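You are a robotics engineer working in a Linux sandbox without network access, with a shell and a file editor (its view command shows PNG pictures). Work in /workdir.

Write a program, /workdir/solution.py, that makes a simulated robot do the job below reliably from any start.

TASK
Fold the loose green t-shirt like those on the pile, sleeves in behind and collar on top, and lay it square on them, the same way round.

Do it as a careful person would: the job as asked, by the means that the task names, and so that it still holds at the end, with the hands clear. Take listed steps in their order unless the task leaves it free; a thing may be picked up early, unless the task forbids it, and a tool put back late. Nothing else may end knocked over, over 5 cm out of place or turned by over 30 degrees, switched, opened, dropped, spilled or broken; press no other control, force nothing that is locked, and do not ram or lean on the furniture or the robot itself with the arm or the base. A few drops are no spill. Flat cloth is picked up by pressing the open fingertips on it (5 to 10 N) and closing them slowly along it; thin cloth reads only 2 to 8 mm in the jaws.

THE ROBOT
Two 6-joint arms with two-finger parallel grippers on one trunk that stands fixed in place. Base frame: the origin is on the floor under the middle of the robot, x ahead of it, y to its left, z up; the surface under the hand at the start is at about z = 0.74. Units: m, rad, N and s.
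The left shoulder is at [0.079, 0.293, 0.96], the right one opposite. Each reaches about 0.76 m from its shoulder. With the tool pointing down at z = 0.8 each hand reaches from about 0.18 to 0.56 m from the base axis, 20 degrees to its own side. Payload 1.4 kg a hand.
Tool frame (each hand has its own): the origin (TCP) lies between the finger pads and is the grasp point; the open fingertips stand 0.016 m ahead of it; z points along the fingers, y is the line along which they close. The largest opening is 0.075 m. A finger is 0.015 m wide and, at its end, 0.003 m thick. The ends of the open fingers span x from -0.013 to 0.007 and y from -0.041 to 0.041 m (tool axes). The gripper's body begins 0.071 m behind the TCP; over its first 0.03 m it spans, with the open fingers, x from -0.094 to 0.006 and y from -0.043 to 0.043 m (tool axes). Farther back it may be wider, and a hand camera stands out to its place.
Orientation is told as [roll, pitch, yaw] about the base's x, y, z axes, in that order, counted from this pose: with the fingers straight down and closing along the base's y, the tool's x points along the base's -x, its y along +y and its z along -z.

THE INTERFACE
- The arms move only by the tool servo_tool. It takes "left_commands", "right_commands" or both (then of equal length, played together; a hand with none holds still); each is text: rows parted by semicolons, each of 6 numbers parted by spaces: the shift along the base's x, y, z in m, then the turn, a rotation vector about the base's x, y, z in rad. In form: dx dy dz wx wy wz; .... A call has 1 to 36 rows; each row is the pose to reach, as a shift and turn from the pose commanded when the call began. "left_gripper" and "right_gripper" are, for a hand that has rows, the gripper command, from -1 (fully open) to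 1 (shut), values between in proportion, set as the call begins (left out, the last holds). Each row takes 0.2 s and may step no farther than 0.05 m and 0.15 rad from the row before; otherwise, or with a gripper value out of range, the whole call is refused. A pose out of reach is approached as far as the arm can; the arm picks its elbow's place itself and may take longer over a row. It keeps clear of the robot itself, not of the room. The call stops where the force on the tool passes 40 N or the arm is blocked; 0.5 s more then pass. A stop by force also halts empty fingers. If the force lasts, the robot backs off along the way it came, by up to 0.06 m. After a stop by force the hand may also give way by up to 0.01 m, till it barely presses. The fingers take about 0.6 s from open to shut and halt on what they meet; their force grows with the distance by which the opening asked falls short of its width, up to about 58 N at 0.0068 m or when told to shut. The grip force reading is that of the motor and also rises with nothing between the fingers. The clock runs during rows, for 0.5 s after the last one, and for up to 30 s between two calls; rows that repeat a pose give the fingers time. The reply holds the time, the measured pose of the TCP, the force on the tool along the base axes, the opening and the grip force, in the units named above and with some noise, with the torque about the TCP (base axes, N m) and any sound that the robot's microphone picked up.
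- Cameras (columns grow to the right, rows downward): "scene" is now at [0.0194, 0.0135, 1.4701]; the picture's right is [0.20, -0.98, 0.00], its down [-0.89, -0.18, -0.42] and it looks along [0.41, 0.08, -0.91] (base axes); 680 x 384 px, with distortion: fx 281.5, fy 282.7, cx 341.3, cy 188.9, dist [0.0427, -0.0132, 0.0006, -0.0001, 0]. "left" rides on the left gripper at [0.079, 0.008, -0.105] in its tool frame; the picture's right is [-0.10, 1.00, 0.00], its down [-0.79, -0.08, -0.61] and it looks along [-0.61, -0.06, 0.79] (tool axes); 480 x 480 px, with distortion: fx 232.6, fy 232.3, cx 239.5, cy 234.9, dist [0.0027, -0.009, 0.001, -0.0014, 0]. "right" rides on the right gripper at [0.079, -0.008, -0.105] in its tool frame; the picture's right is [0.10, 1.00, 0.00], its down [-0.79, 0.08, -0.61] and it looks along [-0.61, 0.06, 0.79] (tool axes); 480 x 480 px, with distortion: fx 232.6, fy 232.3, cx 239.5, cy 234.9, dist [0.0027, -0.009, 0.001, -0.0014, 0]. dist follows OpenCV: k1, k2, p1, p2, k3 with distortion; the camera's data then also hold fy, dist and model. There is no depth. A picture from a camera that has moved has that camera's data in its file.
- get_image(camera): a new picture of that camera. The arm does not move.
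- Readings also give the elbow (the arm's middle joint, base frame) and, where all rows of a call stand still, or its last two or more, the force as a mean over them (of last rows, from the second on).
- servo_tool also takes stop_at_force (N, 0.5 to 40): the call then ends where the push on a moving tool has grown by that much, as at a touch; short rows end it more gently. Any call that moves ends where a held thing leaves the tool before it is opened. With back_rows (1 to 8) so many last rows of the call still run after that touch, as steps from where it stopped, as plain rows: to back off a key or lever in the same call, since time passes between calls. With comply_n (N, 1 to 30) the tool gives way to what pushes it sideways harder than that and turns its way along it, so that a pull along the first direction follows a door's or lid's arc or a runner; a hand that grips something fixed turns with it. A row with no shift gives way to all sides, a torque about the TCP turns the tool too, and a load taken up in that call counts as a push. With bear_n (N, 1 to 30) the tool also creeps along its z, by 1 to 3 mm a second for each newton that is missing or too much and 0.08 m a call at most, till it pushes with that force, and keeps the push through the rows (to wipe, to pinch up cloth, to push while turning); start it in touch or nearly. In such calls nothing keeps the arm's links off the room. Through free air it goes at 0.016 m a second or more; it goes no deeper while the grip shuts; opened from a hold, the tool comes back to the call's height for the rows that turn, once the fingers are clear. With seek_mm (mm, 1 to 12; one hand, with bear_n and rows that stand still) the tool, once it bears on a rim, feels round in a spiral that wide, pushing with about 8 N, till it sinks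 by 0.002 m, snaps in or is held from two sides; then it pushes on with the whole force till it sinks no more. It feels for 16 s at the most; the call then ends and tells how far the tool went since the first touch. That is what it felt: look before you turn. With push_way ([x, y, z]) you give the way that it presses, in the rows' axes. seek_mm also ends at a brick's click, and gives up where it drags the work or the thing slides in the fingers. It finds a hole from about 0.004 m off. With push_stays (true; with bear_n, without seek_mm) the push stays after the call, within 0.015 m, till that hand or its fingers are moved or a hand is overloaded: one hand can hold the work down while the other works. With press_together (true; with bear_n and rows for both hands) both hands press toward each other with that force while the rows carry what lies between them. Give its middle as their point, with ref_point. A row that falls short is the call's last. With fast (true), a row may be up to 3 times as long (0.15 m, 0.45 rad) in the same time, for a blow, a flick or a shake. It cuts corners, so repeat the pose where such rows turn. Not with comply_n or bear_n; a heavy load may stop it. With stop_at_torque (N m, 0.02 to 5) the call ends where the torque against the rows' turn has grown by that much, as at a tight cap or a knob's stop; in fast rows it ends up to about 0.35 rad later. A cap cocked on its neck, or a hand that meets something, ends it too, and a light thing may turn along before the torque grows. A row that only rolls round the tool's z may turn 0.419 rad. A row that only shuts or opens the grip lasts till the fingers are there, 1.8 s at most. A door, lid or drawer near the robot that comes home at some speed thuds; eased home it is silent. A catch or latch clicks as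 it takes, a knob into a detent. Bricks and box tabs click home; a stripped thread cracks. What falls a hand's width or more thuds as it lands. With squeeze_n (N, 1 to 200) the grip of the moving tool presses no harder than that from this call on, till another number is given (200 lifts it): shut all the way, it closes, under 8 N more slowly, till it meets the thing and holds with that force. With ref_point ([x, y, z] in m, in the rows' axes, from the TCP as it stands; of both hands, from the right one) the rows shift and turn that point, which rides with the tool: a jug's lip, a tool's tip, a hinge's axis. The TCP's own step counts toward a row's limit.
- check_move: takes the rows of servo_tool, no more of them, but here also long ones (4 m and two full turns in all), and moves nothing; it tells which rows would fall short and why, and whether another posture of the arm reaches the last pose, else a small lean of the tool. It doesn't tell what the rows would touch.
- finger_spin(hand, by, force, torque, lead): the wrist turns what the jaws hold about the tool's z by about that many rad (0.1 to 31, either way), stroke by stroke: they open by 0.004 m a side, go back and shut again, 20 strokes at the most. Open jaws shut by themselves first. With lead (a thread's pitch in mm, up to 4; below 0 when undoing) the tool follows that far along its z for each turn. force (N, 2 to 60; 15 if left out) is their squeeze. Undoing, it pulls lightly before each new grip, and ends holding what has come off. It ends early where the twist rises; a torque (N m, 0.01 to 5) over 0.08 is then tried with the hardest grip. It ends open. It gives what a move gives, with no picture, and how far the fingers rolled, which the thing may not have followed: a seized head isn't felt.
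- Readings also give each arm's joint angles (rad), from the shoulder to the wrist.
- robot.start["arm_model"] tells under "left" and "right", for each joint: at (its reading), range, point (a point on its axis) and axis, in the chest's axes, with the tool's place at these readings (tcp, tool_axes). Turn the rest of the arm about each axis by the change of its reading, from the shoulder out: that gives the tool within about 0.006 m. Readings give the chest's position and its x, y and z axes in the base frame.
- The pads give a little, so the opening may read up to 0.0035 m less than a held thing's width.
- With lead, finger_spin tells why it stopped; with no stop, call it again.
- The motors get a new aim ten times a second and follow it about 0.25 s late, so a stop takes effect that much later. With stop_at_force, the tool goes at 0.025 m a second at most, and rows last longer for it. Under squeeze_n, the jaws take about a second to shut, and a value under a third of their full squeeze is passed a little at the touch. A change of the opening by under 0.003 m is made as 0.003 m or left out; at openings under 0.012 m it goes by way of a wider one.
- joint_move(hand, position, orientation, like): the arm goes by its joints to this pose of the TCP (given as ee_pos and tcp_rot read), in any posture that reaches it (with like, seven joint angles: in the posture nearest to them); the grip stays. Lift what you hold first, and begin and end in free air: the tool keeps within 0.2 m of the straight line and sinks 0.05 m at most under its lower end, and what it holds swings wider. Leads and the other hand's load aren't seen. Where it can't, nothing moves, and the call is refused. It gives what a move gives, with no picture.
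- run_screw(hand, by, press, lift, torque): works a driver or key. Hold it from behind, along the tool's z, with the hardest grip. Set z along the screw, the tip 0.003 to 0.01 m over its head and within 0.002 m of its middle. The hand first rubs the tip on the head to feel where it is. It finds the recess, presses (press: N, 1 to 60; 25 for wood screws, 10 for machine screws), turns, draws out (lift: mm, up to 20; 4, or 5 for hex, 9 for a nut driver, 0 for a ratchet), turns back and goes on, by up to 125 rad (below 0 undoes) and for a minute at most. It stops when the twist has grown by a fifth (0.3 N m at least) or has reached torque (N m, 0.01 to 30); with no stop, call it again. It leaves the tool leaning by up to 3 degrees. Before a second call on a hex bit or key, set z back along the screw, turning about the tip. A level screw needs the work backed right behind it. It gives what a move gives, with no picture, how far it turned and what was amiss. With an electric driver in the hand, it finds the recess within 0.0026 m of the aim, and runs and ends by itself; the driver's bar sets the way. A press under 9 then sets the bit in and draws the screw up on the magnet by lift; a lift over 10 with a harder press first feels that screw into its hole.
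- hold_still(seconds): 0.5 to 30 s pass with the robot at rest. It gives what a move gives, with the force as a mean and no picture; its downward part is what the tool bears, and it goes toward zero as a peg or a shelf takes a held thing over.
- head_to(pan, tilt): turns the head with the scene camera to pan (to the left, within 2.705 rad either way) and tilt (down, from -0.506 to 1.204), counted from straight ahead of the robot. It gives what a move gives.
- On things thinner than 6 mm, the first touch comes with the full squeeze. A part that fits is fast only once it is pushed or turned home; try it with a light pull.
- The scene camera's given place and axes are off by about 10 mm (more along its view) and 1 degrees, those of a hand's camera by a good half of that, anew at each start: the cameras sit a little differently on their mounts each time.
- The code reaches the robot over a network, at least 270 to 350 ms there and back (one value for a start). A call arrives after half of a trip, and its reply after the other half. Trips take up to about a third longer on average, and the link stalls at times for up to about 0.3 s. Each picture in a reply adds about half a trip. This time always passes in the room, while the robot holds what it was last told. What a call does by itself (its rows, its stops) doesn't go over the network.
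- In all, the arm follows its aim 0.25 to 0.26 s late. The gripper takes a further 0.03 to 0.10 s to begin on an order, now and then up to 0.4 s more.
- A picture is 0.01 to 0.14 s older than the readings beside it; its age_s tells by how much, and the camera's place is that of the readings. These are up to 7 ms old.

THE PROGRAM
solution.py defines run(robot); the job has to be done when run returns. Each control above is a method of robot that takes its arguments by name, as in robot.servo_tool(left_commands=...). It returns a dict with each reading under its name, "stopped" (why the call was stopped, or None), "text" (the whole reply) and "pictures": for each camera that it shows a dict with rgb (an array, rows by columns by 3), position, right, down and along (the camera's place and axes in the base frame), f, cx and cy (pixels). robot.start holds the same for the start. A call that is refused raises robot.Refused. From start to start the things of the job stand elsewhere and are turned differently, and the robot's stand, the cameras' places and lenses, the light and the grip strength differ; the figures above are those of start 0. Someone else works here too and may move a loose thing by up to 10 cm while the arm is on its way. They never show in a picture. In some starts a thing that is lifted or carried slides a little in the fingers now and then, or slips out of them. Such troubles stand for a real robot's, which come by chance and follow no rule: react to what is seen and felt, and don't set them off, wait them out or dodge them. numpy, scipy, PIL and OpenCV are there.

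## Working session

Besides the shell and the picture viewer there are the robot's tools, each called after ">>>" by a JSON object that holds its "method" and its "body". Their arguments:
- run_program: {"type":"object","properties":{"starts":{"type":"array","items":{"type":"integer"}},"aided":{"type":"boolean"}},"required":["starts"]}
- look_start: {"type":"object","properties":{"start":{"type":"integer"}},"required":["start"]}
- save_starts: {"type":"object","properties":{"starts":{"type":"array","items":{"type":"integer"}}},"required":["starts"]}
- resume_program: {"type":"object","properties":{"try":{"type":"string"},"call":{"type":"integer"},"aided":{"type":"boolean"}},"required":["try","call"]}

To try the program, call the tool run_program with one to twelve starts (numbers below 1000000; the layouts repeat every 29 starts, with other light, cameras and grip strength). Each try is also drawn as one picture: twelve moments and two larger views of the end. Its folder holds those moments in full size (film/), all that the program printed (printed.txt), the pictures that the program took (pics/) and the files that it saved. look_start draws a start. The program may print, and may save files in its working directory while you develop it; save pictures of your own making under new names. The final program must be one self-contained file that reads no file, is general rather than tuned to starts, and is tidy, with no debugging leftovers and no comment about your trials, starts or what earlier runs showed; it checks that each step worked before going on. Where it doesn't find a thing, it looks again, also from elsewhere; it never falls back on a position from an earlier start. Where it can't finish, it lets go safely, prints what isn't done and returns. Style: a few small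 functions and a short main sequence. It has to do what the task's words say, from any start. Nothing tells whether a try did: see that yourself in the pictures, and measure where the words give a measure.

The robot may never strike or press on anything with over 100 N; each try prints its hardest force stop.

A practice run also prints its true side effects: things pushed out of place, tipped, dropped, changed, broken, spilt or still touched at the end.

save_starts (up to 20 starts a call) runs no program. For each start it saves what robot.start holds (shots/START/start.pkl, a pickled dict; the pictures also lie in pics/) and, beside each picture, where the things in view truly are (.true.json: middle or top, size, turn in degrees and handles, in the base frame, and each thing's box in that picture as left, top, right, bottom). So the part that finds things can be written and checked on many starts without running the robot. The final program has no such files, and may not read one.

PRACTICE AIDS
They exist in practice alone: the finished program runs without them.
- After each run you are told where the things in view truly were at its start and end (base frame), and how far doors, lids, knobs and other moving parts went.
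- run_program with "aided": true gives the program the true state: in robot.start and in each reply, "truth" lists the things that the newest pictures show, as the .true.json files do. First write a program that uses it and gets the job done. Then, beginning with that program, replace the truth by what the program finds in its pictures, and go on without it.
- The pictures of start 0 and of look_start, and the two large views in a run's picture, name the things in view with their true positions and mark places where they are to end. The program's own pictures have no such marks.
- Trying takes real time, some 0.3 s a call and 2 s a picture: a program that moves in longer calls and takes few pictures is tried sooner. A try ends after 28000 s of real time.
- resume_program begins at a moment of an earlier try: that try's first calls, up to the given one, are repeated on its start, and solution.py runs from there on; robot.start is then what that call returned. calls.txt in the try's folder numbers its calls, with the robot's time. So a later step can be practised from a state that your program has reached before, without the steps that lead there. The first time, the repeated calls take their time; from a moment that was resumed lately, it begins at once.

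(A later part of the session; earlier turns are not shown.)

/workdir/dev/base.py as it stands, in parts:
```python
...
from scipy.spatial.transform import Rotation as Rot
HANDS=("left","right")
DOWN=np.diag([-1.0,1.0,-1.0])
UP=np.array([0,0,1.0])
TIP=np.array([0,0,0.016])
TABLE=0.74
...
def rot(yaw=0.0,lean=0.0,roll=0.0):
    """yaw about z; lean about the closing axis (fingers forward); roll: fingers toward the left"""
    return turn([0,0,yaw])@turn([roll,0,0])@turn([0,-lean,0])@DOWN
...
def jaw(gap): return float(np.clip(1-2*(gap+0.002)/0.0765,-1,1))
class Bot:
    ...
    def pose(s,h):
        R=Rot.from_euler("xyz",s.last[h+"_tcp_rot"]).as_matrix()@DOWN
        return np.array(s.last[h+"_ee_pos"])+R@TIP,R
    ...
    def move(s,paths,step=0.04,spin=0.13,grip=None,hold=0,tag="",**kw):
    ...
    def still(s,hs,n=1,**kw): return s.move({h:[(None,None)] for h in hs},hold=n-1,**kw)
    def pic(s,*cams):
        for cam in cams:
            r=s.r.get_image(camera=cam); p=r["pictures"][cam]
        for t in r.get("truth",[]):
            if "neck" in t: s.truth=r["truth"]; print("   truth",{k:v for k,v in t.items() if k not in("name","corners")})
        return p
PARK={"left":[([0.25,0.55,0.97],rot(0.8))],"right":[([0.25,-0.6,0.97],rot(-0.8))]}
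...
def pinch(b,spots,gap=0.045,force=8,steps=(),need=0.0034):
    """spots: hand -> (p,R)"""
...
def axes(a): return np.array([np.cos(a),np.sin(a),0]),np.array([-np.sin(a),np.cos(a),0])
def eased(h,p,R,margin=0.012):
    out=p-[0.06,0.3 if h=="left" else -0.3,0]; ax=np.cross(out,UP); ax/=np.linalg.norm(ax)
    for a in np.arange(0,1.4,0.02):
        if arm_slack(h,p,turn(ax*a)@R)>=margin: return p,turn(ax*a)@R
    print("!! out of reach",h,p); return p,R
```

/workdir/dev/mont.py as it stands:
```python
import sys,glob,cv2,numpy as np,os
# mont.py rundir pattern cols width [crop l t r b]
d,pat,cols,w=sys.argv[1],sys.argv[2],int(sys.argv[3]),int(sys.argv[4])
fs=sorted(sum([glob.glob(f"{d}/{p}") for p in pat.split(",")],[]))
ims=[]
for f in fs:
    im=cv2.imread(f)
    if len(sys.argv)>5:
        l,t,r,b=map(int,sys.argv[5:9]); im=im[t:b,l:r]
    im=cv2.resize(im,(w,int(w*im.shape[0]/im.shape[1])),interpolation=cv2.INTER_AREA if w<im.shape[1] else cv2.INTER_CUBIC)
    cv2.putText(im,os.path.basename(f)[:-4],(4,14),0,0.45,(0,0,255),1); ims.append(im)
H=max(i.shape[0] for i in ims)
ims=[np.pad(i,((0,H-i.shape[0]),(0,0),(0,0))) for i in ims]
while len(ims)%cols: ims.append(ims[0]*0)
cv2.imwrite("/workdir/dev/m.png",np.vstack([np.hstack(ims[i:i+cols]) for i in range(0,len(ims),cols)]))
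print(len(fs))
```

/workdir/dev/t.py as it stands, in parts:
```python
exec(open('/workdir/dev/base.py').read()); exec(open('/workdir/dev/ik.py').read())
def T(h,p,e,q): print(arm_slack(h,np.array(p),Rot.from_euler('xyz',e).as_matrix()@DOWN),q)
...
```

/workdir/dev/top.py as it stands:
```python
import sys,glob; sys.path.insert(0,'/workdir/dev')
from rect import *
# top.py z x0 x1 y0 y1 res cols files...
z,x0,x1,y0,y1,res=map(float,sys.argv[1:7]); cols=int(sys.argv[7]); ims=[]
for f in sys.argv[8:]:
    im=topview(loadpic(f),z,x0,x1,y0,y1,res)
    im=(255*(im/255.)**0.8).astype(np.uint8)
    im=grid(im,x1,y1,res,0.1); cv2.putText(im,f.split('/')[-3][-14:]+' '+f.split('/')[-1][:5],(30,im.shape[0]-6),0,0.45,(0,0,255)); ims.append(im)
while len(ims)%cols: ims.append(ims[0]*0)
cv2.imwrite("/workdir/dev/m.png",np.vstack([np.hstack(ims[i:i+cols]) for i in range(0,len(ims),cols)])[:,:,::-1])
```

>>> {"method": "run_program", "body": {"starts": [0,1,2,3,4,5], "aided": true}}

```text
start 0: the program ran to its end; ended at 75 s after 35 calls; force stops 0; side effects: work shirt is still touched; picture: runs/010_start0/film.png
truly, at the start (base frame, m): green t-shirt middle [0.451, 0.04, 0.742], its own corners (two of the hem, then the upper outer ends) [[0.183, 0.209, 0.742], [0.201, -0.155, 0.743], [0.591, -0.227, 0.743], [0.564, 0.321, 0.743]], the middle of its top edge [0.675, 0.052, 0.742], 100% lying open; folded green t-shirt middle [0.274, -0.411, 0.771], turned -86.0 degrees; folded green t-shirt middle [0.268, -0.406, 0.75], turned -88.0 degrees
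truly, at the end (base frame, m): green t-shirt middle [0.444, 0.129, 0.745], its own corners (two of the hem, then the upper outer ends) [[0.299, -0.111, 0.742], [0.528, -0.142, 0.752], [0.696, 0.221, 0.741], [0.458, 0.239, 0.741]], the middle of its top edge [0.463, 0.349, 0.742], 78% lying open; folded green t-shirt middle [0.268, -0.406, 0.75], turned -88.0 degrees; folded green t-shirt middle [0.274, -0.411, 0.771], turned -86.0 degrees
': 0.51, 'neck': [0.56, 0.334, 0.845]}
[lay] t=47.2  | l [0.355 0.342 0.755] e [0 2 0] [0 0 0] F [1.0, -0.1, -1.4] gap 0.0037 | r [ 0.276 -0.056  0.755] e [2 0 0] [0 0 1] F [-0.2, -1.3, 2.1] gap 0.0041
[open] t=48.5  | l [0.355 0.342 0.754] e [-1  0 -1] [0 0 0] F [0.5, 0.2, -1.0] gap 0.0266 | r [ 0.276 -0.058  0.754] e [-1 -1 -1] [0 0 0] F [0.8, 0.0, -0.3] gap 0.0263
[park] t=51.1  | l [0.298 0.56  0.879] e [-2  0 -1] [0 0 0] F [-0.5, -1.6, 0.3] gap 0.0266 | r [ 0.301 -0.299  0.88 ] e [1 1 0] [ 0  0 -1] F [2.3, 0.4, -0.1] gap 0.0263
   truth {'centre': [0.438, 0.13, 0.745], 'top_z': 0.763, 'own_corners': [[0.288, -0.106, 0.742], [0.537, -0.147, 0.752], [0.706, 0.21, 0.742], [0.452, 0.243, 0.741]], 'lies_open': 0.82, 'neck': [0.453, 0.353, 0.742]}
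[above] t=54.9  | l [0.556 0.298 0.752] e [ 0 -1  3] [-1 -1  0] F [-0.4, -0.5, 1.4] gap 0.0318 | r [ 0.475 -0.098  0.751] e [ 0 -1  2] [0 0 1] F [-1.7, -0.7, 1.6] gap 0.0311
[bear] t=57.0  | l [0.556 0.298 0.739] e [  0  -1 -13] [0 0 0] F [0.9, 0.2, 9.3] gap 0.0318 | r [ 0.475 -0.099  0.741] e [  0  -1 -10] [0 0 0] F [-2.2, -0.5, 10.4] gap 0.0311
[shut] t=62.8  | l [0.554 0.296 0.739] e [-2 -1  0] [0 1 0] F [-2.2, 1.4, 9.5] gap 0.0044 | r [ 0.473 -0.1    0.74 ] e [-2 -1 -1] [0 0 0] F [0.1, 1.5, 9.7] gap 0.0022
   truth {'centre': [0.441, 0.129, 0.745], 'top_z': 0.763, 'own_corners': [[0.289, -0.107, 0.742], [0.524, -0.145, 0.753], [0.696, 0.22, 0.742], [0.456, 0.239, 0.741]], 'lies_open': 0.79, 'neck': [0.463, 0.35, 0.742]}
[above] t=64.5  | r [ 0.479 -0.097  0.743] e [ 3  0 -6] [0 0 0] F [-3.1, -2.7, 1.6] gap 0.0437
[bear] t=66.5  | r [ 0.478 -0.097  0.742] e [-1  0 -1] [0 0 0] F [-1.4, -0.4, 8.8] gap 0.0437
[shut] t=68.6  | r [ 0.479 -0.098  0.74 ] e [ 1 -1 -2] [0 0 0] F [-2.5, -1.0, 8.2] gap 0.0019
   truth {'centre': [0.444, 0.129, 0.745], 'top_z': 0.762, 'own_corners': [[0.294, -0.11, 0.742], [0.535, -0.142, 0.752], [0.696, 0.221, 0.741], [0.457, 0.239, 0.741]], 'lies_open': 0.79, 'neck': [0.463, 0.35, 0.742]}
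[above] t=70.3  | r [ 0.476 -0.096  0.744] e [ 0  1 -5] [0 0 0] F [-1.3, -1.1, 2.5] gap 0.0548
[bear] t=72.4  | r [ 0.475 -0.096  0.743] e [-1 -1 -1] [0 0 0] F [1.5, 0.3, 10.1] gap 0.0548
[shut] t=74.1  | r [ 0.472 -0.098  0.74 ] e [-4 -1 -2] [0 1 0] F [-4.0, -1.1, 9.0] gap 0.0019
   truth {'centre': [0.444, 0.129, 0.745], 'top_z': 0.762, 'own_corners': [[0.299, -0.111, 0.742], [0.528, -0.142, 0.752], [0.696, 0.221, 0.741], [0.458, 0.239, 0.741]], 'lies_open': 0.78, 'neck': [0.463, 0.349, 0.742]}
ABORT

start 1: the program ran to its end; ended at 91 s after 44 calls; force stops 0; side effects: none; picture: runs/010_start1/film.png
truly, at the start (base frame, m): green t-shirt middle [0.553, 0.142, 0.742], its own corners (two of the hem, then the upper outer ends) [[0.28, 0.304, 0.742], [0.308, -0.06, 0.743], [0.7, -0.122, 0.743], [0.659, 0.425, 0.743]], the middle of its top edge [0.776, 0.158, 0.742], 100% lying open; folded green t-shirt middle [0.444, -0.317, 0.771], turned -94.0 degrees; folded green t-shirt middle [0.438, -0.311, 0.75], turned -97.0 degrees
truly, at the end (base frame, m): green t-shirt middle [0.425, 0.152, 0.747], its own corners (two of the hem, then the upper outer ends) [[0.357, -0.105, 0.742], [0.451, -0.099, 0.741], [0.406, 0.304, 0.745], [0.469, 0.261, 0.741]], the middle of its top edge [0.432, 0.369, 0.742], 55% lying open; folded green t-shirt middle [0.444, -0.317, 0.771], turned -94.0 degrees; folded green t-shirt middle [0.438, -0.311, 0.75], turned -97.0 degrees
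 t=60.1  | l [0.542 0.319 0.742] e [ 0 -2  0] [-1  0  0] F [3.1, -0.4, 7.5] gap 0.0033 | r [ 0.502 -0.081  0.741] e [-2 -1 -1] [0 0 0] F [-2.8, 0.6, 6.5] gap 0.003
   truth {'centre': [0.45, 0.153, 0.745], 'top_z': 0.761, 'own_corners': [[0.325, -0.096, 0.742], [0.549, -0.113, 0.752], [0.684, 0.27, 0.743], [0.465, 0.265, 0.741]], 'lies_open': 0.75, 'neck': [0.455, 0.371, 0.742]}
[above] t=62.3  | l [0.543 0.325 0.746] e [ 0  1 -3] [1 0 0] F [1.0, 0.9, 1.1] gap 0.0581 | r [ 0.507 -0.078  0.745] e [ 1  1 -4] [ 0 -1  0] F [-3.8, -2.5, 0.4] gap 0.0573
[bear] t=64.4  | l [0.542 0.325 0.742] e [-1  0 -4] [0 0 0] F [-2.9, 0.8, 7.5] gap 0.0585 | r [ 0.507 -0.079  0.743] e [ 0  0 -2] [0 0 0] F [-2.5, -1.6, 5.8] gap 0.0573
[shut] t=67.8  | l [0.542 0.323 0.742] e [ 0 -2  0] [-1  0  0] F [-2.4, 0.3, 8.4] gap 0.0037 | r [ 0.506 -0.079  0.741] e [-2 -1 -1] [0 0 0] F [-1.9, -0.2, 4.8] gap 0.003
   truth {'centre': [0.452, 0.152, 0.745], 'top_z': 0.762, 'own_corners': [[0.33, -0.099, 0.742], [0.554, -0.113, 0.753], [0.678, 0.278, 0.743], [0.466, 0.265, 0.741]], 'lies_open': 0.74, 'neck': [0.455, 0.37, 0.742]}
[above] t=70.1  | r [ 0.508 -0.079  0.747] e [ 2  1 -2] [0 0 0] F [-0.8, 0.6, 1.6] gap 0.0692
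[bear] t=72.1  | r [ 0.507 -0.079  0.744] e [-1  0 -4] [0 0 0] F [-2.8, -0.3, 6.9] gap 0.0692
[shut] t=74.2  | r [ 0.505 -0.081  0.742] e [-3 -2 -1] [0 0 0] F [0.9, 1.8, 7.5] gap 0.0041
[lift] t=77.4  | l [0.366 0.341 0.921] e [ 3  1 -7] [0 0 0] F [2.2, 0.5, 0.9] gap 0.0037 | r [ 0.332 -0.06   0.922] e [ 5  3 -7] [ 1 -1  1] F [2.4, 2.5, -0.6] gap 0.0041
   truth {'centre': [0.353, 0.161, 0.822], 'top_z': 0.941, 'own_corners': [[0.354, -0.107, 0.742], [0.337, -0.082, 0.869], [0.394, 0.309, 0.784], [0.468, 0.261, 0.741]], 'lies_open': 0.24, 'neck': [0.362, 0.377, 0.824]}
[lay] t=82.0  | l [0.523 0.327 0.757] e [-2  2  2] [0 0 0] F [-3.9, -0.9, 1.2] gap 0.0037 | r [ 0.486 -0.079  0.758] e [-2  0  3] [0 0 0] F [-4.9, -2.0, 0.3] gap 0.0041
[open] t=87.9  | l [0.523 0.326 0.757] e [0 0 0] [0 0 0] F [0.3, -0.6, -0.7] gap 0.0266 | r [ 0.487 -0.079  0.757] e [0 0 0] [0 0 0] F [1.5, 0.5, -0.2] gap 0.027
[park] t=90.6  | l [0.299 0.562 0.878] e [-1  2 -2] [1 0 0] F [-1.2, -1.1, 0.1] gap 0.0266 | r [ 0.302 -0.301  0.88 ] e [ 2 -1  0] [0 0 0] F [2.2, 1.1, 0.5] gap 0.027
   truth {'centre': [0.425, 0.152, 0.747], 'top_z': 0.768, 'own_corners': [[0.357, -0.105, 0.742], [0.451, -0.099, 0.741], [0.406, 0.304, 0.745], [0.469, 0.261, 0.741]], 'lies_open': 0.55, 'neck': [0.432, 0.369, 0.742]}

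start 2: the program ran to its end; ended at 68 s after 31 calls; force stops 0; side effects: none; picture: runs/010_start2/film.png
truly, at the start (base frame, m): green t-shirt middle [0.479, 0.176, 0.742], its own corners (two of the hem, then the upper outer ends) [[0.191, 0.311, 0.742], [0.255, -0.049, 0.743], [0.652, -0.072, 0.743], [0.556, 0.469, 0.743]], the middle of its top edge [0.7, 0.216, 0.742], 100% lying open; folded green t-shirt middle [0.428, -0.303, 0.771], turned -77.0 degrees; folded green t-shirt middle [0.421, -0.299, 0.75], turned -79.0 degrees
truly, at the end (base frame, m): green t-shirt middle [0.422, 0.144, 0.747], its own corners (two of the hem, then the upper outer ends) [[0.334, -0.101, 0.742], [0.437, -0.123, 0.742], [0.392, 0.262, 0.745], [0.494, 0.262, 0.741]], the middle of its top edge [0.463, 0.361, 0.742], 55% lying open; folded green t-shirt middle [0.428, -0.303, 0.771], turned -77.0 degrees; folded green t-shirt middle [0.421, -0.299, 0.75], turned -79.0 degrees
  | l [0.296 0.562 0.883] e [-4  2  3] [0 0 0] F [-1.9, -2.9, -0.9] gap 0.0261 | r [ 0.298 -0.301  0.88 ] e [-2 -1  0] [0 0 0] F [1.6, 0.3, 0.1] gap 0.0261
   truth {'centre': [0.451, 0.138, 0.745], 'top_z': 0.77, 'own_corners': [[0.329, -0.101, 0.742], [0.548, -0.145, 0.744], [0.716, 0.217, 0.742], [0.485, 0.266, 0.741]], 'lies_open': 0.8, 'neck': [0.464, 0.362, 0.742]}
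[above] t=41.0  | l [0.556 0.309 0.75 ] e [ 3 -2  1] [0 0 0] F [-0.5, -0.2, 0.9] gap 0.0461 | r [ 0.491 -0.088  0.753] e [3 1 4] [0 0 0] F [1.0, 0.3, 0.3] gap 0.0461
[bear] t=43.1  | l [0.555 0.308 0.74 ] e [ -1  -1 -10] [0 0 0] F [-2.4, 0.8, 9.4] gap 0.0461 | r [ 0.492 -0.089  0.742] e [  1  -2 -10] [-1  0  0] F [-3.2, -0.6, 7.8] gap 0.0461
[shut] t=49.0  | l [0.551 0.307 0.739] e [-4 -1 -1] [0 1 0] F [-4.1, 0.6, 9.8] gap 0.0041 | r [ 0.495 -0.09   0.742] e [3 0 0] [ 0 -1  0] F [0.4, 0.4, 9.1] gap 0.0032
   truth {'centre': [0.458, 0.135, 0.745], 'top_z': 0.763, 'own_corners': [[0.332, -0.104, 0.741], [0.531, -0.141, 0.745], [0.709, 0.218, 0.742], [0.488, 0.264, 0.741]], 'lies_open': 0.76, 'neck': [0.479, 0.356, 0.742]}
[above] t=50.9  | r [ 0.484 -0.088  0.745] e [-3  1 -4] [0 1 0] F [-5.1, -2.9, 3.3] gap 0.0574
[bear] t=52.9  | r [ 0.484 -0.088  0.743] e [ 0  0 -1] [0 0 0] F [2.5, 2.7, 10.5] gap 0.0572
[shut] t=55.1  | r [ 0.491 -0.088  0.742] e [ 7  0 -1] [ 0 -1  0] F [1.3, 0.9, 11.7] gap 0.0036
[lift] t=58.4  | l [0.38  0.34  0.921] e [ 4  0 -7] [ 0 -1  1] F [2.1, -0.9, 0.3] gap 0.0041 | r [ 0.303 -0.057  0.919] e [ -7   3 -10] [1 1 0] F [0.9, 2.3, -0.9] gap 0.0036
   truth {'centre': [0.351, 0.155, 0.82], 'top_z': 0.94, 'own_corners': [[0.334, -0.101, 0.742], [0.311, -0.102, 0.875], [0.384, 0.268, 0.76], [0.488, 0.264, 0.741]], 'lies_open': 0.25, 'neck': [0.371, 0.377, 0.841]}
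[lay] t=63.1  | l [0.537 0.313 0.756] e [ 1 -1  1] [0 0 0] F [-4.8, -1.3, 0.6] gap 0.0041 | r [ 0.471 -0.084  0.756] e [0 2 1] [0 0 0] F [-3.5, -2.5, 0.3] gap 0.0036
[open] t=64.3  | l [0.537 0.314 0.756] e [0 0 0] [0 0 0] F [-0.3, 0.5, -0.3] gap 0.0261 | r [ 0.471 -0.085  0.757] e [ 0 -1  1] [0 0 0] F [-2.0, -1.7, 1.1] gap 0.0266
[park] t=67.2  | l [0.3   0.564 0.881] e [0 4 1] [0 0 0] F [-1.6, -1.1, -0.1] gap 0.0261 | r [ 0.299 -0.301  0.878] e [-1 -1 -2] [0 0 0] F [3.0, 0.1, -0.2] gap 0.0266
   truth {'centre': [0.422, 0.144, 0.747], 'top_z': 0.766, 'own_corners': [[0.334, -0.101, 0.742], [0.437, -0.123, 0.742], [0.392, 0.262, 0.745], [0.494, 0.262, 0.741]], 'lies_open': 0.55, 'neck': [0.463, 0.361, 0.742]}

start 3: the program ran to its end; ended at 63 s after 27 calls; force stops 0; side effects: none; picture: runs/010_start3/film.png
truly, at the start (base frame, m): green t-shirt middle [0.448, 0.156, 0.742], its own corners (two of the hem, then the upper outer ends) [[0.181, 0.327, 0.742], [0.197, -0.037, 0.743], [0.587, -0.112, 0.743], [0.563, 0.436, 0.743]], the middle of its top edge [0.672, 0.166, 0.742], 100% lying open; folded green t-shirt middle [0.418, -0.345, 0.771], turned -89.0 degrees; folded green t-shirt middle [0.412, -0.339, 0.75], turned -91.0 degrees
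truly, at the end (base frame, m): green t-shirt middle [0.427, 0.147, 0.747], its own corners (two of the hem, then the upper outer ends) [[0.331, -0.097, 0.742], [0.448, -0.122, 0.742], [0.409, 0.261, 0.745], [0.486, 0.262, 0.741]], the middle of its top edge [0.478, 0.362, 0.742], 54% lying open; folded green t-shirt middle [0.418, -0.345, 0.771], turned -89.0 degrees; folded green t-shirt middle [0.412, -0.339, 0.75], turned -91.0 degrees
'own_corners': [[0.445, -0.111, 0.875], [0.596, -0.143, 0.744], [0.755, 0.22, 0.742], [0.497, 0.273, 0.776]], 'lies_open': 0.49, 'neck': [0.558, 0.353, 0.825]}
[lay] t=35.7  | l [0.367 0.341 0.755] e [3 0 0] [0 0 1] F [1.5, -0.8, 0.0] gap 0.0041 | r [ 0.311 -0.057  0.755] e [0 3 0] [0 0 1] F [0.4, 0.5, 0.2] gap 0.0046
[open] t=36.9  | l [0.367 0.342 0.755] e [0 1 0] [0 0 0] F [-0.2, -0.3, 0.2] gap 0.0262 | r [ 0.31  -0.059  0.754] e [-1 -2 -1] [0 0 0] F [-1.0, -0.4, -0.1] gap 0.0265
[park] t=39.4  | l [0.298 0.562 0.88 ] e [-2  2  0] [1 0 0] F [-1.9, -1.6, -0.1] gap 0.0262 | r [ 0.299 -0.302  0.879] e [-1 -2 -1] [-1  0 -1] F [2.8, 0.7, 0.5] gap 0.0265
   truth {'centre': [0.46, 0.141, 0.744], 'top_z': 0.766, 'own_corners': [[0.331, -0.098, 0.742], [0.562, -0.139, 0.753], [0.727, 0.224, 0.742], [0.481, 0.263, 0.741]], 'lies_open': 0.82, 'neck': [0.473, 0.364, 0.742]}
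[above] t=43.1  | l [0.553 0.316 0.751] e [0 0 2] [0 0 0] F [2.4, 1.2, 0.4] gap 0.0611 | r [ 0.5   -0.082  0.753] e [1 3 4] [0 0 1] F [-2.1, -1.6, 1.4] gap 0.0605
[bear] t=45.2  | l [0.552 0.315 0.742] e [ -1  -1 -10] [0 0 0] F [-3.4, -0.3, 7.5] gap 0.0611 | r [ 0.499 -0.082  0.742] e [ -1  -1 -10] [0 0 0] F [0.9, 1.9, 8.3] gap 0.0605
[shut] t=51.0  | l [0.548 0.313 0.741] e [-4 -2 -1] [-1  1  0] F [1.0, 0.7, 7.3] gap 0.0037 | r [ 0.5   -0.084  0.742] e [ 0 -2  0] [0 0 0] F [3.6, 3.0, 8.1] gap 0.0044
[lift] t=54.2  | l [0.379 0.34  0.918] e [ 5  0 -3] [ 0 -1  0] F [2.3, -0.4, -0.1] gap 0.0036 | r [ 0.322 -0.058  0.915] e [ 0  3 -6] [1 0 0] F [2.4, 3.0, 0.2] gap 0.0044
   truth {'centre': [0.357, 0.158, 0.823], 'top_z': 0.936, 'own_corners': [[0.333, -0.096, 0.742], [0.328, -0.1, 0.869], [0.412, 0.263, 0.754], [0.484, 0.262, 0.742]], 'lies_open': 0.21, 'neck': [0.383, 0.372, 0.858]}
[lay] t=58.8  | l [0.526 0.322 0.755] e [-2  2  0] [0 0 0] F [-5.0, -1.4, 0.6] gap 0.0037 | r [ 0.475 -0.081  0.756] e [1 1 1] [0 0 0] F [-4.2, -2.6, 1.2] gap 0.0044
[open] t=60.0  | l [0.526 0.322 0.754] e [ 1  1 -1] [0 0 0] F [1.9, 0.2, -0.9] gap 0.0266 | r [ 0.475 -0.082  0.756] e [-1  0  0] [0 0 0] F [-3.5, -2.1, -0.1] gap 0.0264
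[park] t=62.6  | l [0.302 0.562 0.877] e [ 2  2 -3] [1 0 0] F [-1.4, -1.2, -1.3] gap 0.0266 | r [ 0.302 -0.301  0.88 ] e [ 2 -1  0] [0 0 0] F [2.5, 0.9, -0.2] gap 0.0264
   truth {'centre': [0.427, 0.147, 0.747], 'top_z': 0.764, 'own_corners': [[0.331, -0.097, 0.742], [0.448, -0.122, 0.742], [0.409, 0.261, 0.745], [0.486, 0.262, 0.741]], 'lies_open': 0.54, 'neck': [0.478, 0.362, 0.742]}

start 4: the program ran to its end; ended at 65 s after 28 calls; force stops 0; side effects: none; picture: runs/010_start4/film.png
truly, at the start (base frame, m): green t-shirt middle [0.513, -0.018, 0.742], its own corners (two of the hem, then the upper outer ends) [[0.248, 0.156, 0.742], [0.259, -0.208, 0.743], [0.648, -0.288, 0.743], [0.631, 0.26, 0.743]], the middle of its top edge [0.737, -0.011, 0.742], 100% lying open; folded green t-shirt middle [0.427, -0.472, 0.771], turned -69.0 degrees; folded green t-shirt middle [0.419, -0.469, 0.75], turned -71.0 degrees
truly, at the end (base frame, m): green t-shirt middle [0.433, 0.141, 0.747], its own corners (two of the hem, then the upper outer ends) [[0.352, -0.103, 0.741], [0.438, -0.122, 0.741], [0.404, 0.273, 0.745], [0.498, 0.259, 0.741]], the middle of its top edge [0.475, 0.353, 0.742], 53% lying open; folded green t-shirt middle [0.427, -0.472, 0.771], turned -69.0 degrees; folded green t-shirt middle [0.419, -0.469, 0.75], turned -71.0 degrees
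0.449, -0.115, 0.864], [0.588, -0.148, 0.743], [0.759, 0.206, 0.742], [0.516, 0.269, 0.776]], 'lies_open': 0.47, 'neck': [0.567, 0.345, 0.839]}
[lay] t=36.8  | l [0.378 0.333 0.751] e [ 1  1 -4] [0 0 0] F [2.1, -0.4, -1.5] gap 0.0036 | r [ 0.315 -0.068  0.754] e [ 3  1 -1] [0 0 0] F [2.1, 0.3, 0.3] gap 0.0046
[open] t=38.1  | l [0.378 0.333 0.75 ] e [0 0 0] [0 0 0] F [-0.2, -1.1, -0.4] gap 0.0268 | r [ 0.314 -0.068  0.754] e [-1 -1  0] [0 0 0] F [0.2, 0.7, 0.7] gap 0.0264
[park] t=40.6  | l [0.3   0.559 0.883] e [ 0 -1  3] [1 0 0] F [-1.7, -3.2, -0.5] gap 0.0268 | r [ 0.305 -0.302  0.878] e [ 5 -2 -2] [-1  0 -1] F [2.5, 1.4, -0.9] gap 0.0264
   truth {'centre': [0.464, 0.135, 0.744], 'top_z': 0.764, 'own_corners': [[0.35, -0.105, 0.742], [0.569, -0.146, 0.743], [0.728, 0.22, 0.742], [0.493, 0.26, 0.741]], 'lies_open': 0.8, 'neck': [0.471, 0.358, 0.742]}
[above] t=44.4  | l [0.564 0.303 0.752] e [-1  1  3] [-1  0  0] F [0.4, 0.3, 1.1] gap 0.0606 | r [ 0.495 -0.1    0.751] e [-5 -1  2] [0 0 1] F [-2.2, -2.4, 0.6] gap 0.0604
[bear] t=46.5  | l [0.563 0.302 0.739] e [  0  -1 -13] [-1  0  0] F [1.8, 1.5, 9.5] gap 0.0606 | r [ 0.495 -0.1    0.741] e [  0  -1 -10] [0 0 0] F [0.5, 0.4, 9.1] gap 0.0604
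[shut] t=52.3  | l [0.558 0.3   0.737] e [-6 -2 -1] [-1  2  0] F [-5.0, 0.6, 9.2] gap 0.0034 | r [ 0.493 -0.103  0.741] e [-2 -3  0] [-1  0  0] F [0.7, 1.1, 10.3] gap 0.0036
[lift] t=55.6  | l [0.392 0.335 0.912] e [ 5  5 -9] [ 1 -1  1] F [3.3, -1.0, -0.6] gap 0.0034 | r [ 0.323 -0.064  0.913] e [ 1  6 -8] [1 0 0] F [1.7, 2.0, 0.3] gap 0.0036
   truth {'centre': [0.367, 0.154, 0.815], 'top_z': 0.932, 'own_corners': [[0.352, -0.103, 0.742], [0.328, -0.092, 0.859], [0.402, 0.282, 0.751], [0.497, 0.259, 0.743]], 'lies_open': 0.24, 'neck': [0.386, 0.371, 0.84]}
[lay] t=60.3  | l [0.54  0.303 0.759] e [ 1 -2  4] [0 0 0] F [-4.8, -0.2, 0.5] gap 0.0034 | r [ 0.476 -0.096  0.76 ] e [ 1 -2  5] [0 0 0] F [-4.1, -2.1, 0.1] gap 0.0036
[open] t=61.6  | l [0.54  0.304 0.759] e [0 0 0] [0 0 0] F [-0.3, 0.0, 0.0] gap 0.0264 | r [ 0.477 -0.097  0.759] e [ 0 -1 -1] [0 0 0] F [-1.2, 0.3, 0.3] gap 0.0266
[park] t=64.5  | l [0.303 0.562 0.877] e [ 3  2 -3] [0 1 0] F [-2.2, -1.7, -0.9] gap 0.0264 | r [ 0.298 -0.3    0.878] e [-2  0 -2] [0 0 0] F [1.2, 0.3, 0.8] gap 0.0266
   truth {'centre': [0.433, 0.141, 0.747], 'top_z': 0.766, 'own_corners': [[0.352, -0.103, 0.741], [0.438, -0.122, 0.741], [0.404, 0.273, 0.745], [0.498, 0.259, 0.741]], 'lies_open': 0.53, 'neck': [0.475, 0.353, 0.742]}

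start 5: the program ran to its end; ended at 88 s after 37 calls; force stops 0; side effects: none; picture: runs/010_start5/film.png
truly, at the start (base frame, m): green t-shirt middle [0.555, 0.172, 0.742], its own corners (two of the hem, then the upper outer ends) [[0.329, 0.395, 0.742], [0.269, 0.036, 0.743], [0.634, -0.119, 0.743], [0.726, 0.422, 0.743]], the middle of its top edge [0.776, 0.135, 0.742], 100% lying open; folded green t-shirt middle [0.416, -0.337, 0.771], turned -77.0 degrees; folded green t-shirt middle [0.409, -0.333, 0.75], turned -80.0 degrees
truly, at the end (base frame, m): green t-shirt middle [0.412, 0.147, 0.747], its own corners (two of the hem, then the upper outer ends) [[0.338, -0.102, 0.742], [0.466, -0.113, 0.741], [0.413, 0.278, 0.752], [0.448, 0.276, 0.744]], the middle of its top edge [0.436, 0.362, 0.742], 58% lying open; folded green t-shirt middle [0.416, -0.337, 0.771], turned -77.0 degrees; folded green t-shirt middle [0.409, -0.333, 0.75], turned -80.0 degrees
 [-0.8, -0.3, 0.8] gap 0.0464
[bear] t=56.2  | l [0.539 0.307 0.743] e [  0  -1 -10] [0 0 0] F [0.5, 0.9, 8.8] gap 0.0458 | r [ 0.483 -0.095  0.74 ] e [ 0 -1 -9] [0 0 0] F [-2.7, -1.7, 9.0] gap 0.0464
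[close] t=58.2  | l [0.542 0.305 0.742] e [ 3 -2  0] [-1  0  0] F [-2.0, -0.8, 8.5] gap 0.0292 | r [ 0.485 -0.095  0.74 ] e [ 2 -1  0] [ 0 -1  0] F [-0.1, 0.9, 10.3] gap 0.0308
[close] t=60.1  | l [0.542 0.305 0.742] e [0 0 0] [0 0 0] F [-2.1, 0.1, 10.2] gap 0.0148 | r [ 0.486 -0.095  0.74 ] e [0 0 0] [0 0 0] F [-2.3, -1.2, 9.1] gap 0.0148
[shut] t=61.8  | l [0.542 0.305 0.742] e [0 0 0] [0 0 0] F [-1.8, 0.4, 10.1] gap 0.0036 | r [ 0.486 -0.096  0.74 ] e [ 0 -1  0] [0 0 0] F [-0.2, 1.0, 9.1] gap 0.003
   truth {'centre': [0.44, 0.141, 0.746], 'top_z': 0.763, 'own_corners': [[0.336, -0.104, 0.742], [0.53, -0.129, 0.75], [0.679, 0.243, 0.743], [0.445, 0.276, 0.747]], 'lies_open': 0.74, 'neck': [0.459, 0.356, 0.742]}
[above] t=64.0  | r [ 0.478 -0.09   0.743] e [-3  4 -6] [1 1 0] F [2.1, 1.5, 2.2] gap 0.0582
[bear] t=66.0  | r [ 0.479 -0.09   0.741] e [ 0  0 -2] [0 0 0] F [-1.8, -0.8, 8.7] gap 0.058
[close] t=68.1  | r [ 0.482 -0.091  0.74 ] e [ 4 -1 -1] [ 0 -1  0] F [-3.5, -0.8, 8.1] gap 0.0316
[close] t=69.5  | r [ 0.483 -0.092  0.74 ] e [ 1 -1  0] [0 0 0] F [2.4, 2.5, 10.4] gap 0.017
[shut] t=75.3  | r [ 0.483 -0.093  0.74 ] e [0 0 0] [0 0 0] F [-0.2, -0.5, 8.8] gap 0.0056
[lift] t=78.5  | l [0.36  0.333 0.92 ] e [-1  1 -9] [1 1 0] F [1.5, 0.1, 0.4] gap 0.0034 | r [ 0.302 -0.061  0.92 ] e [-1  7 -8] [2 1 0] F [2.7, 1.5, 0.4] gap 0.0034
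   truth {'centre': [0.339, 0.159, 0.823], 'top_z': 0.942, 'own_corners': [[0.339, -0.1, 0.742], [0.336, -0.09, 0.892], [0.39, 0.288, 0.791], [0.445, 0.276, 0.747]], 'lies_open': 0.23, 'neck': [0.349, 0.375, 0.835]}
[lay] t=83.1  | l [0.52  0.311 0.757] e [-2  1  2] [0 0 0] F [-4.3, -1.1, 0.4] gap 0.0036 | r [ 0.461 -0.091  0.757] e [-4  1  2] [0 0 0] F [-3.4, -2.4, 0.6] gap 0.0034
[open] t=84.3  | l [0.52  0.311 0.757] e [0 0 0] [0 0 0] F [-1.2, -0.6, 1.8] gap 0.0264 | r [ 0.461 -0.092  0.757] e [ 1 -1  0] [0 0 0] F [0.4, 0.9, -0.5] gap 0.0264
[park] t=87.1  | l [0.3   0.561 0.879] e [ 0  1 -1] [1 0 0] F [-0.5, -0.7, -0.9] gap 0.0264 | r [ 0.298 -0.303  0.88 ] e [-2 -3  0] [0 0 0] F [2.0, 0.4, -1.4] gap 0.0264
   truth {'centre': [0.412, 0.147, 0.747], 'top_z': 0.769, 'own_corners': [[0.338, -0.102, 0.742], [0.466, -0.113, 0.741], [0.413, 0.278, 0.752], [0.448, 0.276, 0.744]], 'lies_open': 0.58, 'neck': [0.436, 0.362, 0.742]}
```

```bash
cd /workdir; rm dev/m.png; for s in 0 1 2 3 4 5; do echo == $s; grep -E "shut|ABORT|!!|>>|lift" runs/010_start$s/printed.txt | sed -E 's/ e \[[^]]*\] \[[^]]*\]//g' | cut -c1-170; done;  python3 dev/top.py 0.742 0.15 0.8 -0.2 0.48 0.0014 3 $(for s in 0 1 2 3 4 5; do ls runs/010_start$s/pics/*_scene.png | tail -1; done)
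```

```text
== 0
[shut] t=29.5  | l [0.406 0.33  0.739] F [-2.0, 0.9, 8.4] gap 0.0037 | r [ 0.321 -0.066  0.741] F [-1.4, -0.6, 10.4] gap 0.0022
[shut] t=39.7  | r [ 0.324 -0.068  0.742] F [-0.5, 1.7, 9.7] gap 0.0041
[lift] t=42.7  | l [0.523 0.308 0.933] F [-2.9, -1.4, -1.6] gap 0.0037 | r [ 0.443 -0.088  0.934] F [2.0, 2.1, 1.1] gap 0.0041
[shut] t=62.8  | l [0.554 0.296 0.739] F [-2.2, 1.4, 9.5] gap 0.0044 | r [ 0.473 -0.1    0.74 ] F [0.1, 1.5, 9.7] gap 0.0022
[shut] t=68.6  | r [ 0.479 -0.098  0.74 ] F [-2.5, -1.0, 8.2] gap 0.0019
[shut] t=74.1  | r [ 0.472 -0.098  0.74 ] F [-4.0, -1.1, 9.0] gap 0.0019
ABORT
== 1
[shut] t=24.2  | l [0.387 0.336 0.742] F [-1.7, 0.3, 6.4] gap 0.0037 | r [ 0.348 -0.067  0.742] F [-1.7, -0.5, 8.7] gap 0.003
[shut] t=30.7  | r [ 0.351 -0.067  0.743] F [-0.4, 1.5, 7.5] gap 0.003
[shut] t=41.0  | r [ 0.351 -0.066  0.742] F [-2.5, -1.0, 7.5] gap 0.0041
[lift] t=43.8  | l [0.508 0.327 0.927] F [-2.8, -0.8, -0.9] gap 0.0037 | r [ 0.474 -0.075  0.924] F [-4.0, -2.4, -1.0] gap 0.0041
[shut] t=60.1  | l [0.542 0.319 0.742] F [3.1, -0.4, 7.5] gap 0.0033 | r [ 0.502 -0.081  0.741] F [-2.8, 0.6, 6.5] gap 0.003
[shut] t=67.8  | l [0.542 0.323 0.742] F [-2.4, 0.3, 8.4] gap 0.0037 | r [ 0.506 -0.079  0.741] F [-1.9, -0.2, 4.8] gap 0.003
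[shut] t=74.2  | r [ 0.505 -0.081  0.742] F [0.9, 1.8, 7.5] gap 0.0041
[lift] t=77.4  | l [0.366 0.341 0.921] F [2.2, 0.5, 0.9] gap 0.0037 | r [ 0.332 -0.06   0.922] F [2.4, 2.5, -0.6] gap 0.0041
== 2
[shut] t=26.2  | l [0.399 0.335 0.739] F [-2.7, 1.2, 9.8] gap 0.0041 | r [ 0.342 -0.067  0.742] F [-0.1, -1.0, 10.5] gap 0.0063
[lift] t=29.1  | l [0.52  0.321 0.924] F [4.8, 1.4, 0.6] gap 0.004 | r [ 0.449 -0.08   0.923] F [-2.9, -1.5, -0.8] gap 0.0031
[shut] t=49.0  | l [0.551 0.307 0.739] F [-4.1, 0.6, 9.8] gap 0.0041 | r [ 0.495 -0.09   0.742] F [0.4, 0.4, 9.1] gap 0.0032
[shut] t=55.1  | r [ 0.491 -0.088  0.742] F [1.3, 0.9, 11.7] gap 0.0036
[lift] t=58.4  | l [0.38  0.34  0.921] F [2.1, -0.9, 0.3] gap 0.0041 | r [ 0.303 -0.057  0.919] F [0.9, 2.3, -0.9] gap 0.0036
== 3
[shut] t=28.1  | l [0.393 0.335 0.741] F [-1.0, -0.4, 8.1] gap 0.0041 | r [ 0.345 -0.065  0.743] F [-0.7, 0.5, 7.9] gap 0.0046
[lift] t=31.0  | l [0.52  0.322 0.918] F [-4.0, 0.3, -0.5] gap 0.0041 | r [ 0.468 -0.079  0.919] F [-4.4, -2.3, -1.2] gap 0.0046
[shut] t=51.0  | l [0.548 0.313 0.741] F [1.0, 0.7, 7.3] gap 0.0037 | r [ 0.5   -0.084  0.742] F [3.6, 3.0, 8.1] gap 0.0044
[lift] t=54.2  | l [0.379 0.34  0.918] F [2.3, -0.4, -0.1] gap 0.0036 | r [ 0.322 -0.058  0.915] F [2.4, 3.0, 0.2] gap 0.0044
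== 4
[shut] t=29.3  | l [0.405 0.317 0.738] F [-0.9, 0.0, 10.1] gap 0.0036 | r [ 0.348 -0.078  0.742] F [-2.3, 0.2, 10.0] gap 0.0046
[lift] t=32.1  | l [0.534 0.309 0.919] F [-4.8, -0.2, -1.1] gap 0.0036 | r [ 0.466 -0.089  0.919] F [-3.8, -1.6, -0.3] gap 0.0046
[shut] t=52.3  | l [0.558 0.3   0.737] F [-5.0, 0.6, 9.2] gap 0.0034 | r [ 0.493 -0.103  0.741] F [0.7, 1.1, 10.3] gap 0.0036
[lift] t=55.6  | l [0.392 0.335 0.912] F [3.3, -1.0, -0.6] gap 0.0034 | r [ 0.323 -0.064  0.913] F [1.7, 2.0, 0.3] gap 0.0036
== 5
[shut] t=39.2  | l [0.389 0.325 0.743] F [-0.8, 1.1, 9.2] gap 0.006 | r [ 0.33  -0.073  0.74 ] F [1.3, 1.4, 8.7] gap 0.0072
[lift] t=42.3  | l [0.503 0.313 0.925] F [-2.4, -1.2, -1.2] gap 0.0038 | r [ 0.447 -0.086  0.924] F [-4.7, -2.1, -1.6] gap 0.0036
[shut] t=61.8  | l [0.542 0.305 0.742] F [-1.8, 0.4, 10.1] gap 0.0036 | r [ 0.486 -0.096  0.74 ] F [-0.2, 1.0, 9.1] gap 0.003
[shut] t=75.3  | r [ 0.483 -0.093  0.74 ] F [-0.2, -0.5, 8.8] gap 0.0056
[lift] t=78.5  | l [0.36  0.333 0.92 ] F [1.5, 0.1, 0.4] gap 0.0034 | r [ 0.302 -0.061  0.92 ] F [2.7, 1.5, 0.4] gap 0.0034
```

View /workdir/dev/m.png

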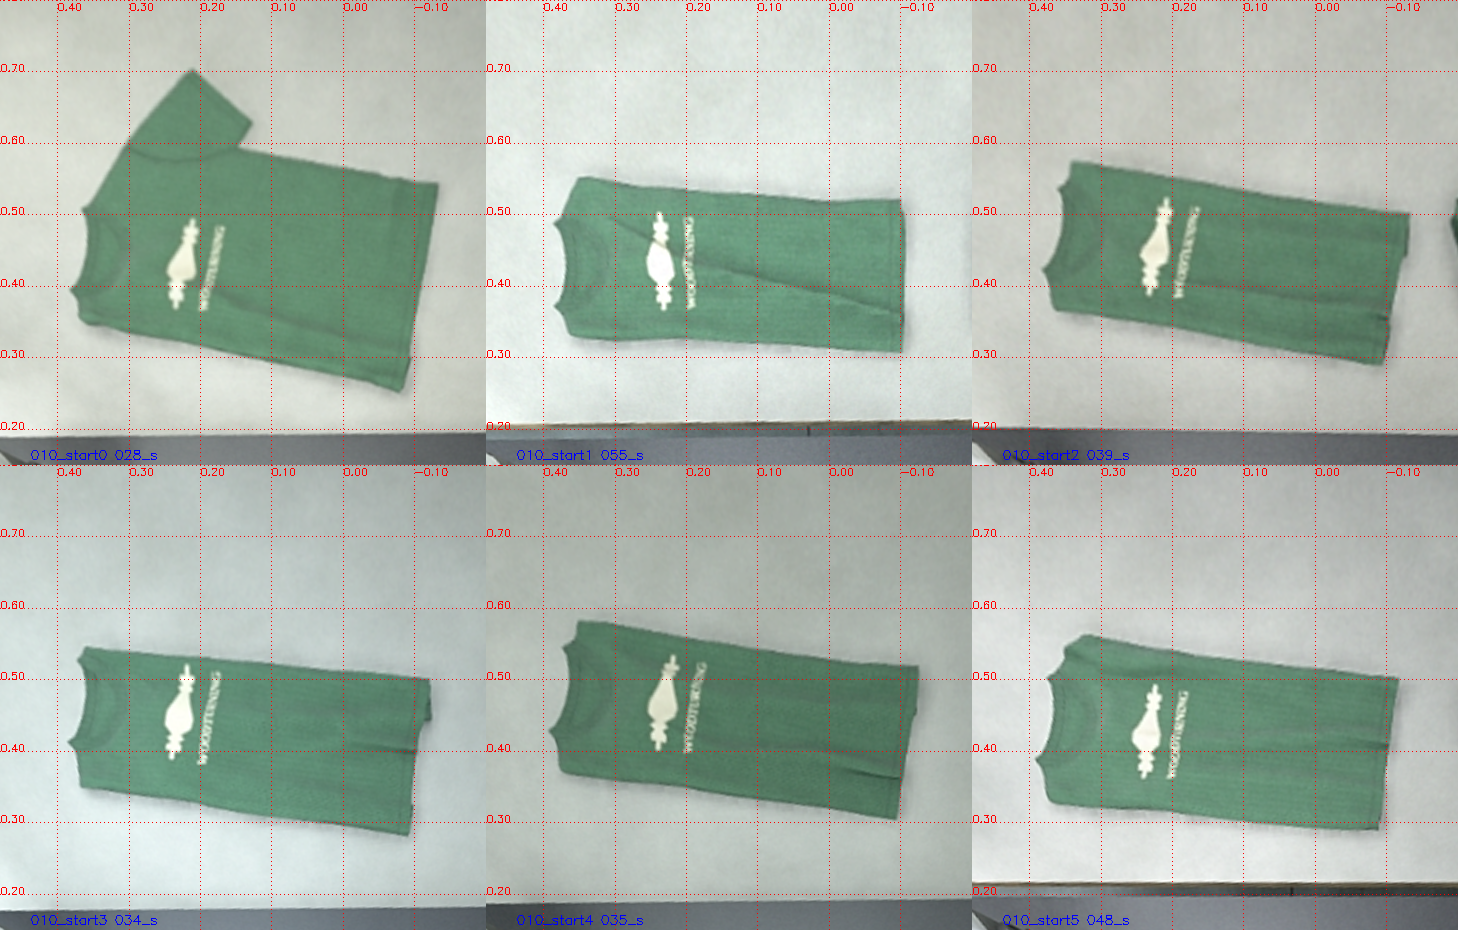

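```bash
cd /workdir; python3 - <<'E'
s=open('dev/base.py').read()
s=s.replace('HANDS=("left","right")','''HANDS=("left","right")
import builtins
def print(*a,**k):
    with open("log.txt","a") as f: builtins.print(*a,**k,file=f)''')
open('dev/base.py','w').write(s)
E
cat > dev/e8.py <<'E'
def look_R(h,cam_along,up=(0,0,1)):
    s=1 if h=="left" else -1
    right=np.array([-0.10*s,1.0,0]);down=np.array([-0.79,-0.08*s,-0.61]);al=np.array([-0.61,-0.06*s,0.79])
    C=np.array([right,down,al]).T; U,_,V=np.linalg.svd(C); C=U@V
    a=np.array(cam_along,float);a/=np.linalg.norm(a)
    r=np.cross(a,up);r/=np.linalg.norm(r); d=np.cross(a,r)
    return np.array([-r,-d,a]).T@C.T
def run(robot):
    b=Bot(robot); h="right"
    C=np.array([0.42,0.125,0.745]); a=np.radians(83)
    P=np.array([0.418,-0.345,0.781]); pa=np.radians(1); d,_=axes(pa)
    R=rot(a-np.pi/2)
    b.move({"left":[([0.25,0.42,0.86],rot(-1.0,0.6))],h:[([0.33,-0.1,0.88],R)]})
    pinch(b,{h:eased(h,C,R)},gap=0.06,force=7)
    b.move({h:[eased(h,C+0.03*UP,R),eased(h,C+0.12*UP,R)]},step=0.025,tag="lift")
    b.pic("left","right")
    b.move({h:[eased(h,C+0.30*UP,R)]},step=0.025,tag="lift")
    b.pic("left","right","scene")
    R=rot(pa-np.pi/2)
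    b.move({h:[eased(h,np.array([0.45,-0.1,1.05]),rot(-0.8)),eased(h,P+0.125*d+0.245*UP,R)]},step=0.03,hold=3,tag="carry")
    b.pic("right","scene")
    b.move({h:[eased(h,P+0.105*d+0.20*UP,R),eased(h,P+0.0*d+0.11*UP,R)]},step=0.02,tag="lay")
    b.pic("right")
    b.move({h:[eased(h,P-0.07*d+0.045*UP,R),eased(h,P-0.10*d+0.022*UP,R)]},step=0.02,tag="lay")
    b.still([h],1,grip=jaw(0.03))
    b.move({h:[(b.pose(h)[0]+0.1*UP,None)]})
    b.pic("right")
    b.move({h:PARK[h]})
    b.pic("scene")
E
cat dev/base.py dev/e8.py > solution.py
```

```text
(no output)
```

>>> {"method": "resume_program", "body": {"try": "runs/010_start3", "call": 27, "aided": true}}

```text
start 3: the program ran to its end; ended at 115 s after 30 calls; force stops 0; side effects: none; picture: runs/011_start3/film.png
truly, at the start (base frame, m): green t-shirt middle [0.448, 0.156, 0.742], its own corners (two of the hem, then the upper outer ends) [[0.181, 0.327, 0.742], [0.197, -0.037, 0.743], [0.587, -0.112, 0.743], [0.563, 0.436, 0.743]], the middle of its top edge [0.672, 0.166, 0.742], 100% lying open; folded green t-shirt middle [0.418, -0.345, 0.771], turned -89.0 degrees; folded green t-shirt middle [0.412, -0.339, 0.75], turned -91.0 degrees
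truly, at the end (base frame, m): green t-shirt middle [0.444, -0.342, 0.799], its own corners (two of the hem, then the upper outer ends) [[0.455, -0.32, 0.783], [0.478, -0.382, 0.783], [0.542, -0.33, 0.772], [0.495, -0.266, 0.784]], the middle of its top edge [0.54, -0.354, 0.79], 25% lying open; folded green t-shirt middle [0.418, -0.345, 0.771], turned -89.0 degrees; folded green t-shirt middle [0.412, -0.339, 0.75], turned -91.0 degrees
```

```bash
cd /workdir; d=$(ls -d runs/* | tail -1); echo $d; sed -E 's/ e \[[^]]*\] \[[^]]*\]//g' $d/log.txt | cut -c1-220; rm dev/m.png; python3 dev/mont.py $d 'pics/0[4-9]*.png' 5 310
```

```text
runs/011_start3
[] t=68.0  | l [0.251 0.418 0.861] F [1.4, 2.2, -1.1] gap 0.0266 | r [ 0.327 -0.1    0.879] F [-1.7, -1.6, 0.0] gap 0.0264
[above] t=70.7  | r [0.421 0.125 0.756] F [-2.3, -1.8, 1.2] gap 0.0604
[bear] t=72.7  | r [0.421 0.125 0.75 ] F [1.6, 2.0, 8.7] gap 0.0602
[shut] t=78.6  | r [0.421 0.127 0.745] F [-0.5, -2.2, 8.5] gap 0.0023
   truth {'centre': [0.427, 0.15, 0.747], 'top_z': 0.766, 'own_corners': [[0.331, -0.087, 0.742], [0.446, -0.114, 0.742], [0.409, 0.26, 0.745], [0.486, 0.262, 0.741]], 'lies_open': 0.52, 'neck': [0.478, 0.361, 0.743]}
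[above] t=80.3  | r [0.421 0.129 0.752] F [1.8, 2.9, 11.1] gap 0.0718
[bear] t=82.4  | r [0.421 0.129 0.752] F [-3.2, -0.7, 8.4] gap 0.0718
[shut] t=84.2  | r [0.419 0.123 0.747] F [2.6, 2.3, 7.4] gap 0.0031
   truth {'centre': [0.425, 0.141, 0.747], 'top_z': 0.768, 'own_corners': [[0.328, -0.093, 0.742], [0.447, -0.119, 0.742], [0.407, 0.25, 0.744], [0.484, 0.251, 0.741]], 'lies_open': 0.51, 'neck': [0.474, 0.349, 0.744]}
[above] t=86.4  | r [0.422 0.127 0.753] F [2.0, 1.5, 7.9] gap 0.0748
[bear] t=88.5  | r [0.421 0.127 0.753] F [2.1, 2.8, 7.4] gap 0.0748
[shut] t=90.6  | r [0.421 0.125 0.746] F [-2.1, -2.1, 6.9] gap 0.0035
[lift] t=92.6  | r [0.42  0.123 0.853] F [0.0, 0.1, -0.6] gap 0.0035
   truth {'centre': [0.424, 0.14, 0.769], 'top_z': 0.871, 'own_corners': [[0.313, -0.042, 0.742], [0.447, -0.09, 0.742], [0.404, 0.227, 0.745], [0.48, 0.231, 0.741]], 'lies_open': 0.37, 'neck': [0.474, 0.311, 0.751]}
[lift] t=96.0  | r [0.421 0.124 1.044] F [0.0, -0.6, -3.0] gap 0.0035
   truth {'centre': [0.423, 0.119, 0.904], 'top_z': 1.062, 'own_corners': [[0.37, 0.053, 0.8], [0.477, 0.04, 0.789], [0.448, 0.098, 0.768], [0.341, 0.115, 0.792]], 'lies_open': 0.13, 'neck': [0.434, 0.162, 0.824]}
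[carry] t=102.3  | r [ 0.541 -0.34   1.033] F [-0.6, 0.0, -0.8] gap 0.0035
   truth {'centre': [0.539, -0.339, 0.896], 'top_z': 1.053, 'own_corners': [[0.474, -0.315, 0.792], [0.484, -0.382, 0.783], [0.546, -0.335, 0.762], [0.495, -0.27, 0.796]], 'lies_open': 0.13, 'neck': [0.58, -0.348, 0.813]
[lay] t=106.2  | r [ 0.421 -0.347  0.891] F [0.1, 0.2, -1.2] gap 0.0034
   truth {'centre': [0.485, -0.343, 0.809], 'top_z': 0.912, 'own_corners': [[0.469, -0.32, 0.783], [0.484, -0.382, 0.783], [0.538, -0.33, 0.763], [0.496, -0.269, 0.782]], 'lies_open': 0.19, 'neck': [0.562, -0.355, 0.747]
[lay] t=109.0  | r [ 0.32  -0.346  0.8  ] F [2.6, -1.3, -0.4] gap 0.0035
[] t=110.2  | r [ 0.317 -0.345  0.8  ] F [0.8, 0.9, 0.4] gap 0.0314
[] t=111.7  | r [ 0.316 -0.345  0.903] F [0.3, 0.0, -1.0] gap 0.0314
   truth {'centre': [0.444, -0.342, 0.799], 'top_z': 0.832, 'own_corners': [[0.455, -0.32, 0.783], [0.478, -0.382, 0.783], [0.542, -0.33, 0.772], [0.495, -0.266, 0.784]], 'lies_open': 0.25, 'neck': [0.54, -0.354, 0.79]}
[] t=114.4  | r [ 0.25  -0.603  0.969] F [-2.2, 3.8, -1.4] gap 0.0314
   truth {'centre': [0.444, -0.342, 0.799], 'top_z': 0.832, 'own_corners': [[0.455, -0.32, 0.783], [0.478, -0.382, 0.783], [0.542, -0.33, 0.772], [0.495, -0.266, 0.784]], 'lies_open': 0.25, 'neck': [0.54, -0.354, 0.79]}
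12
```

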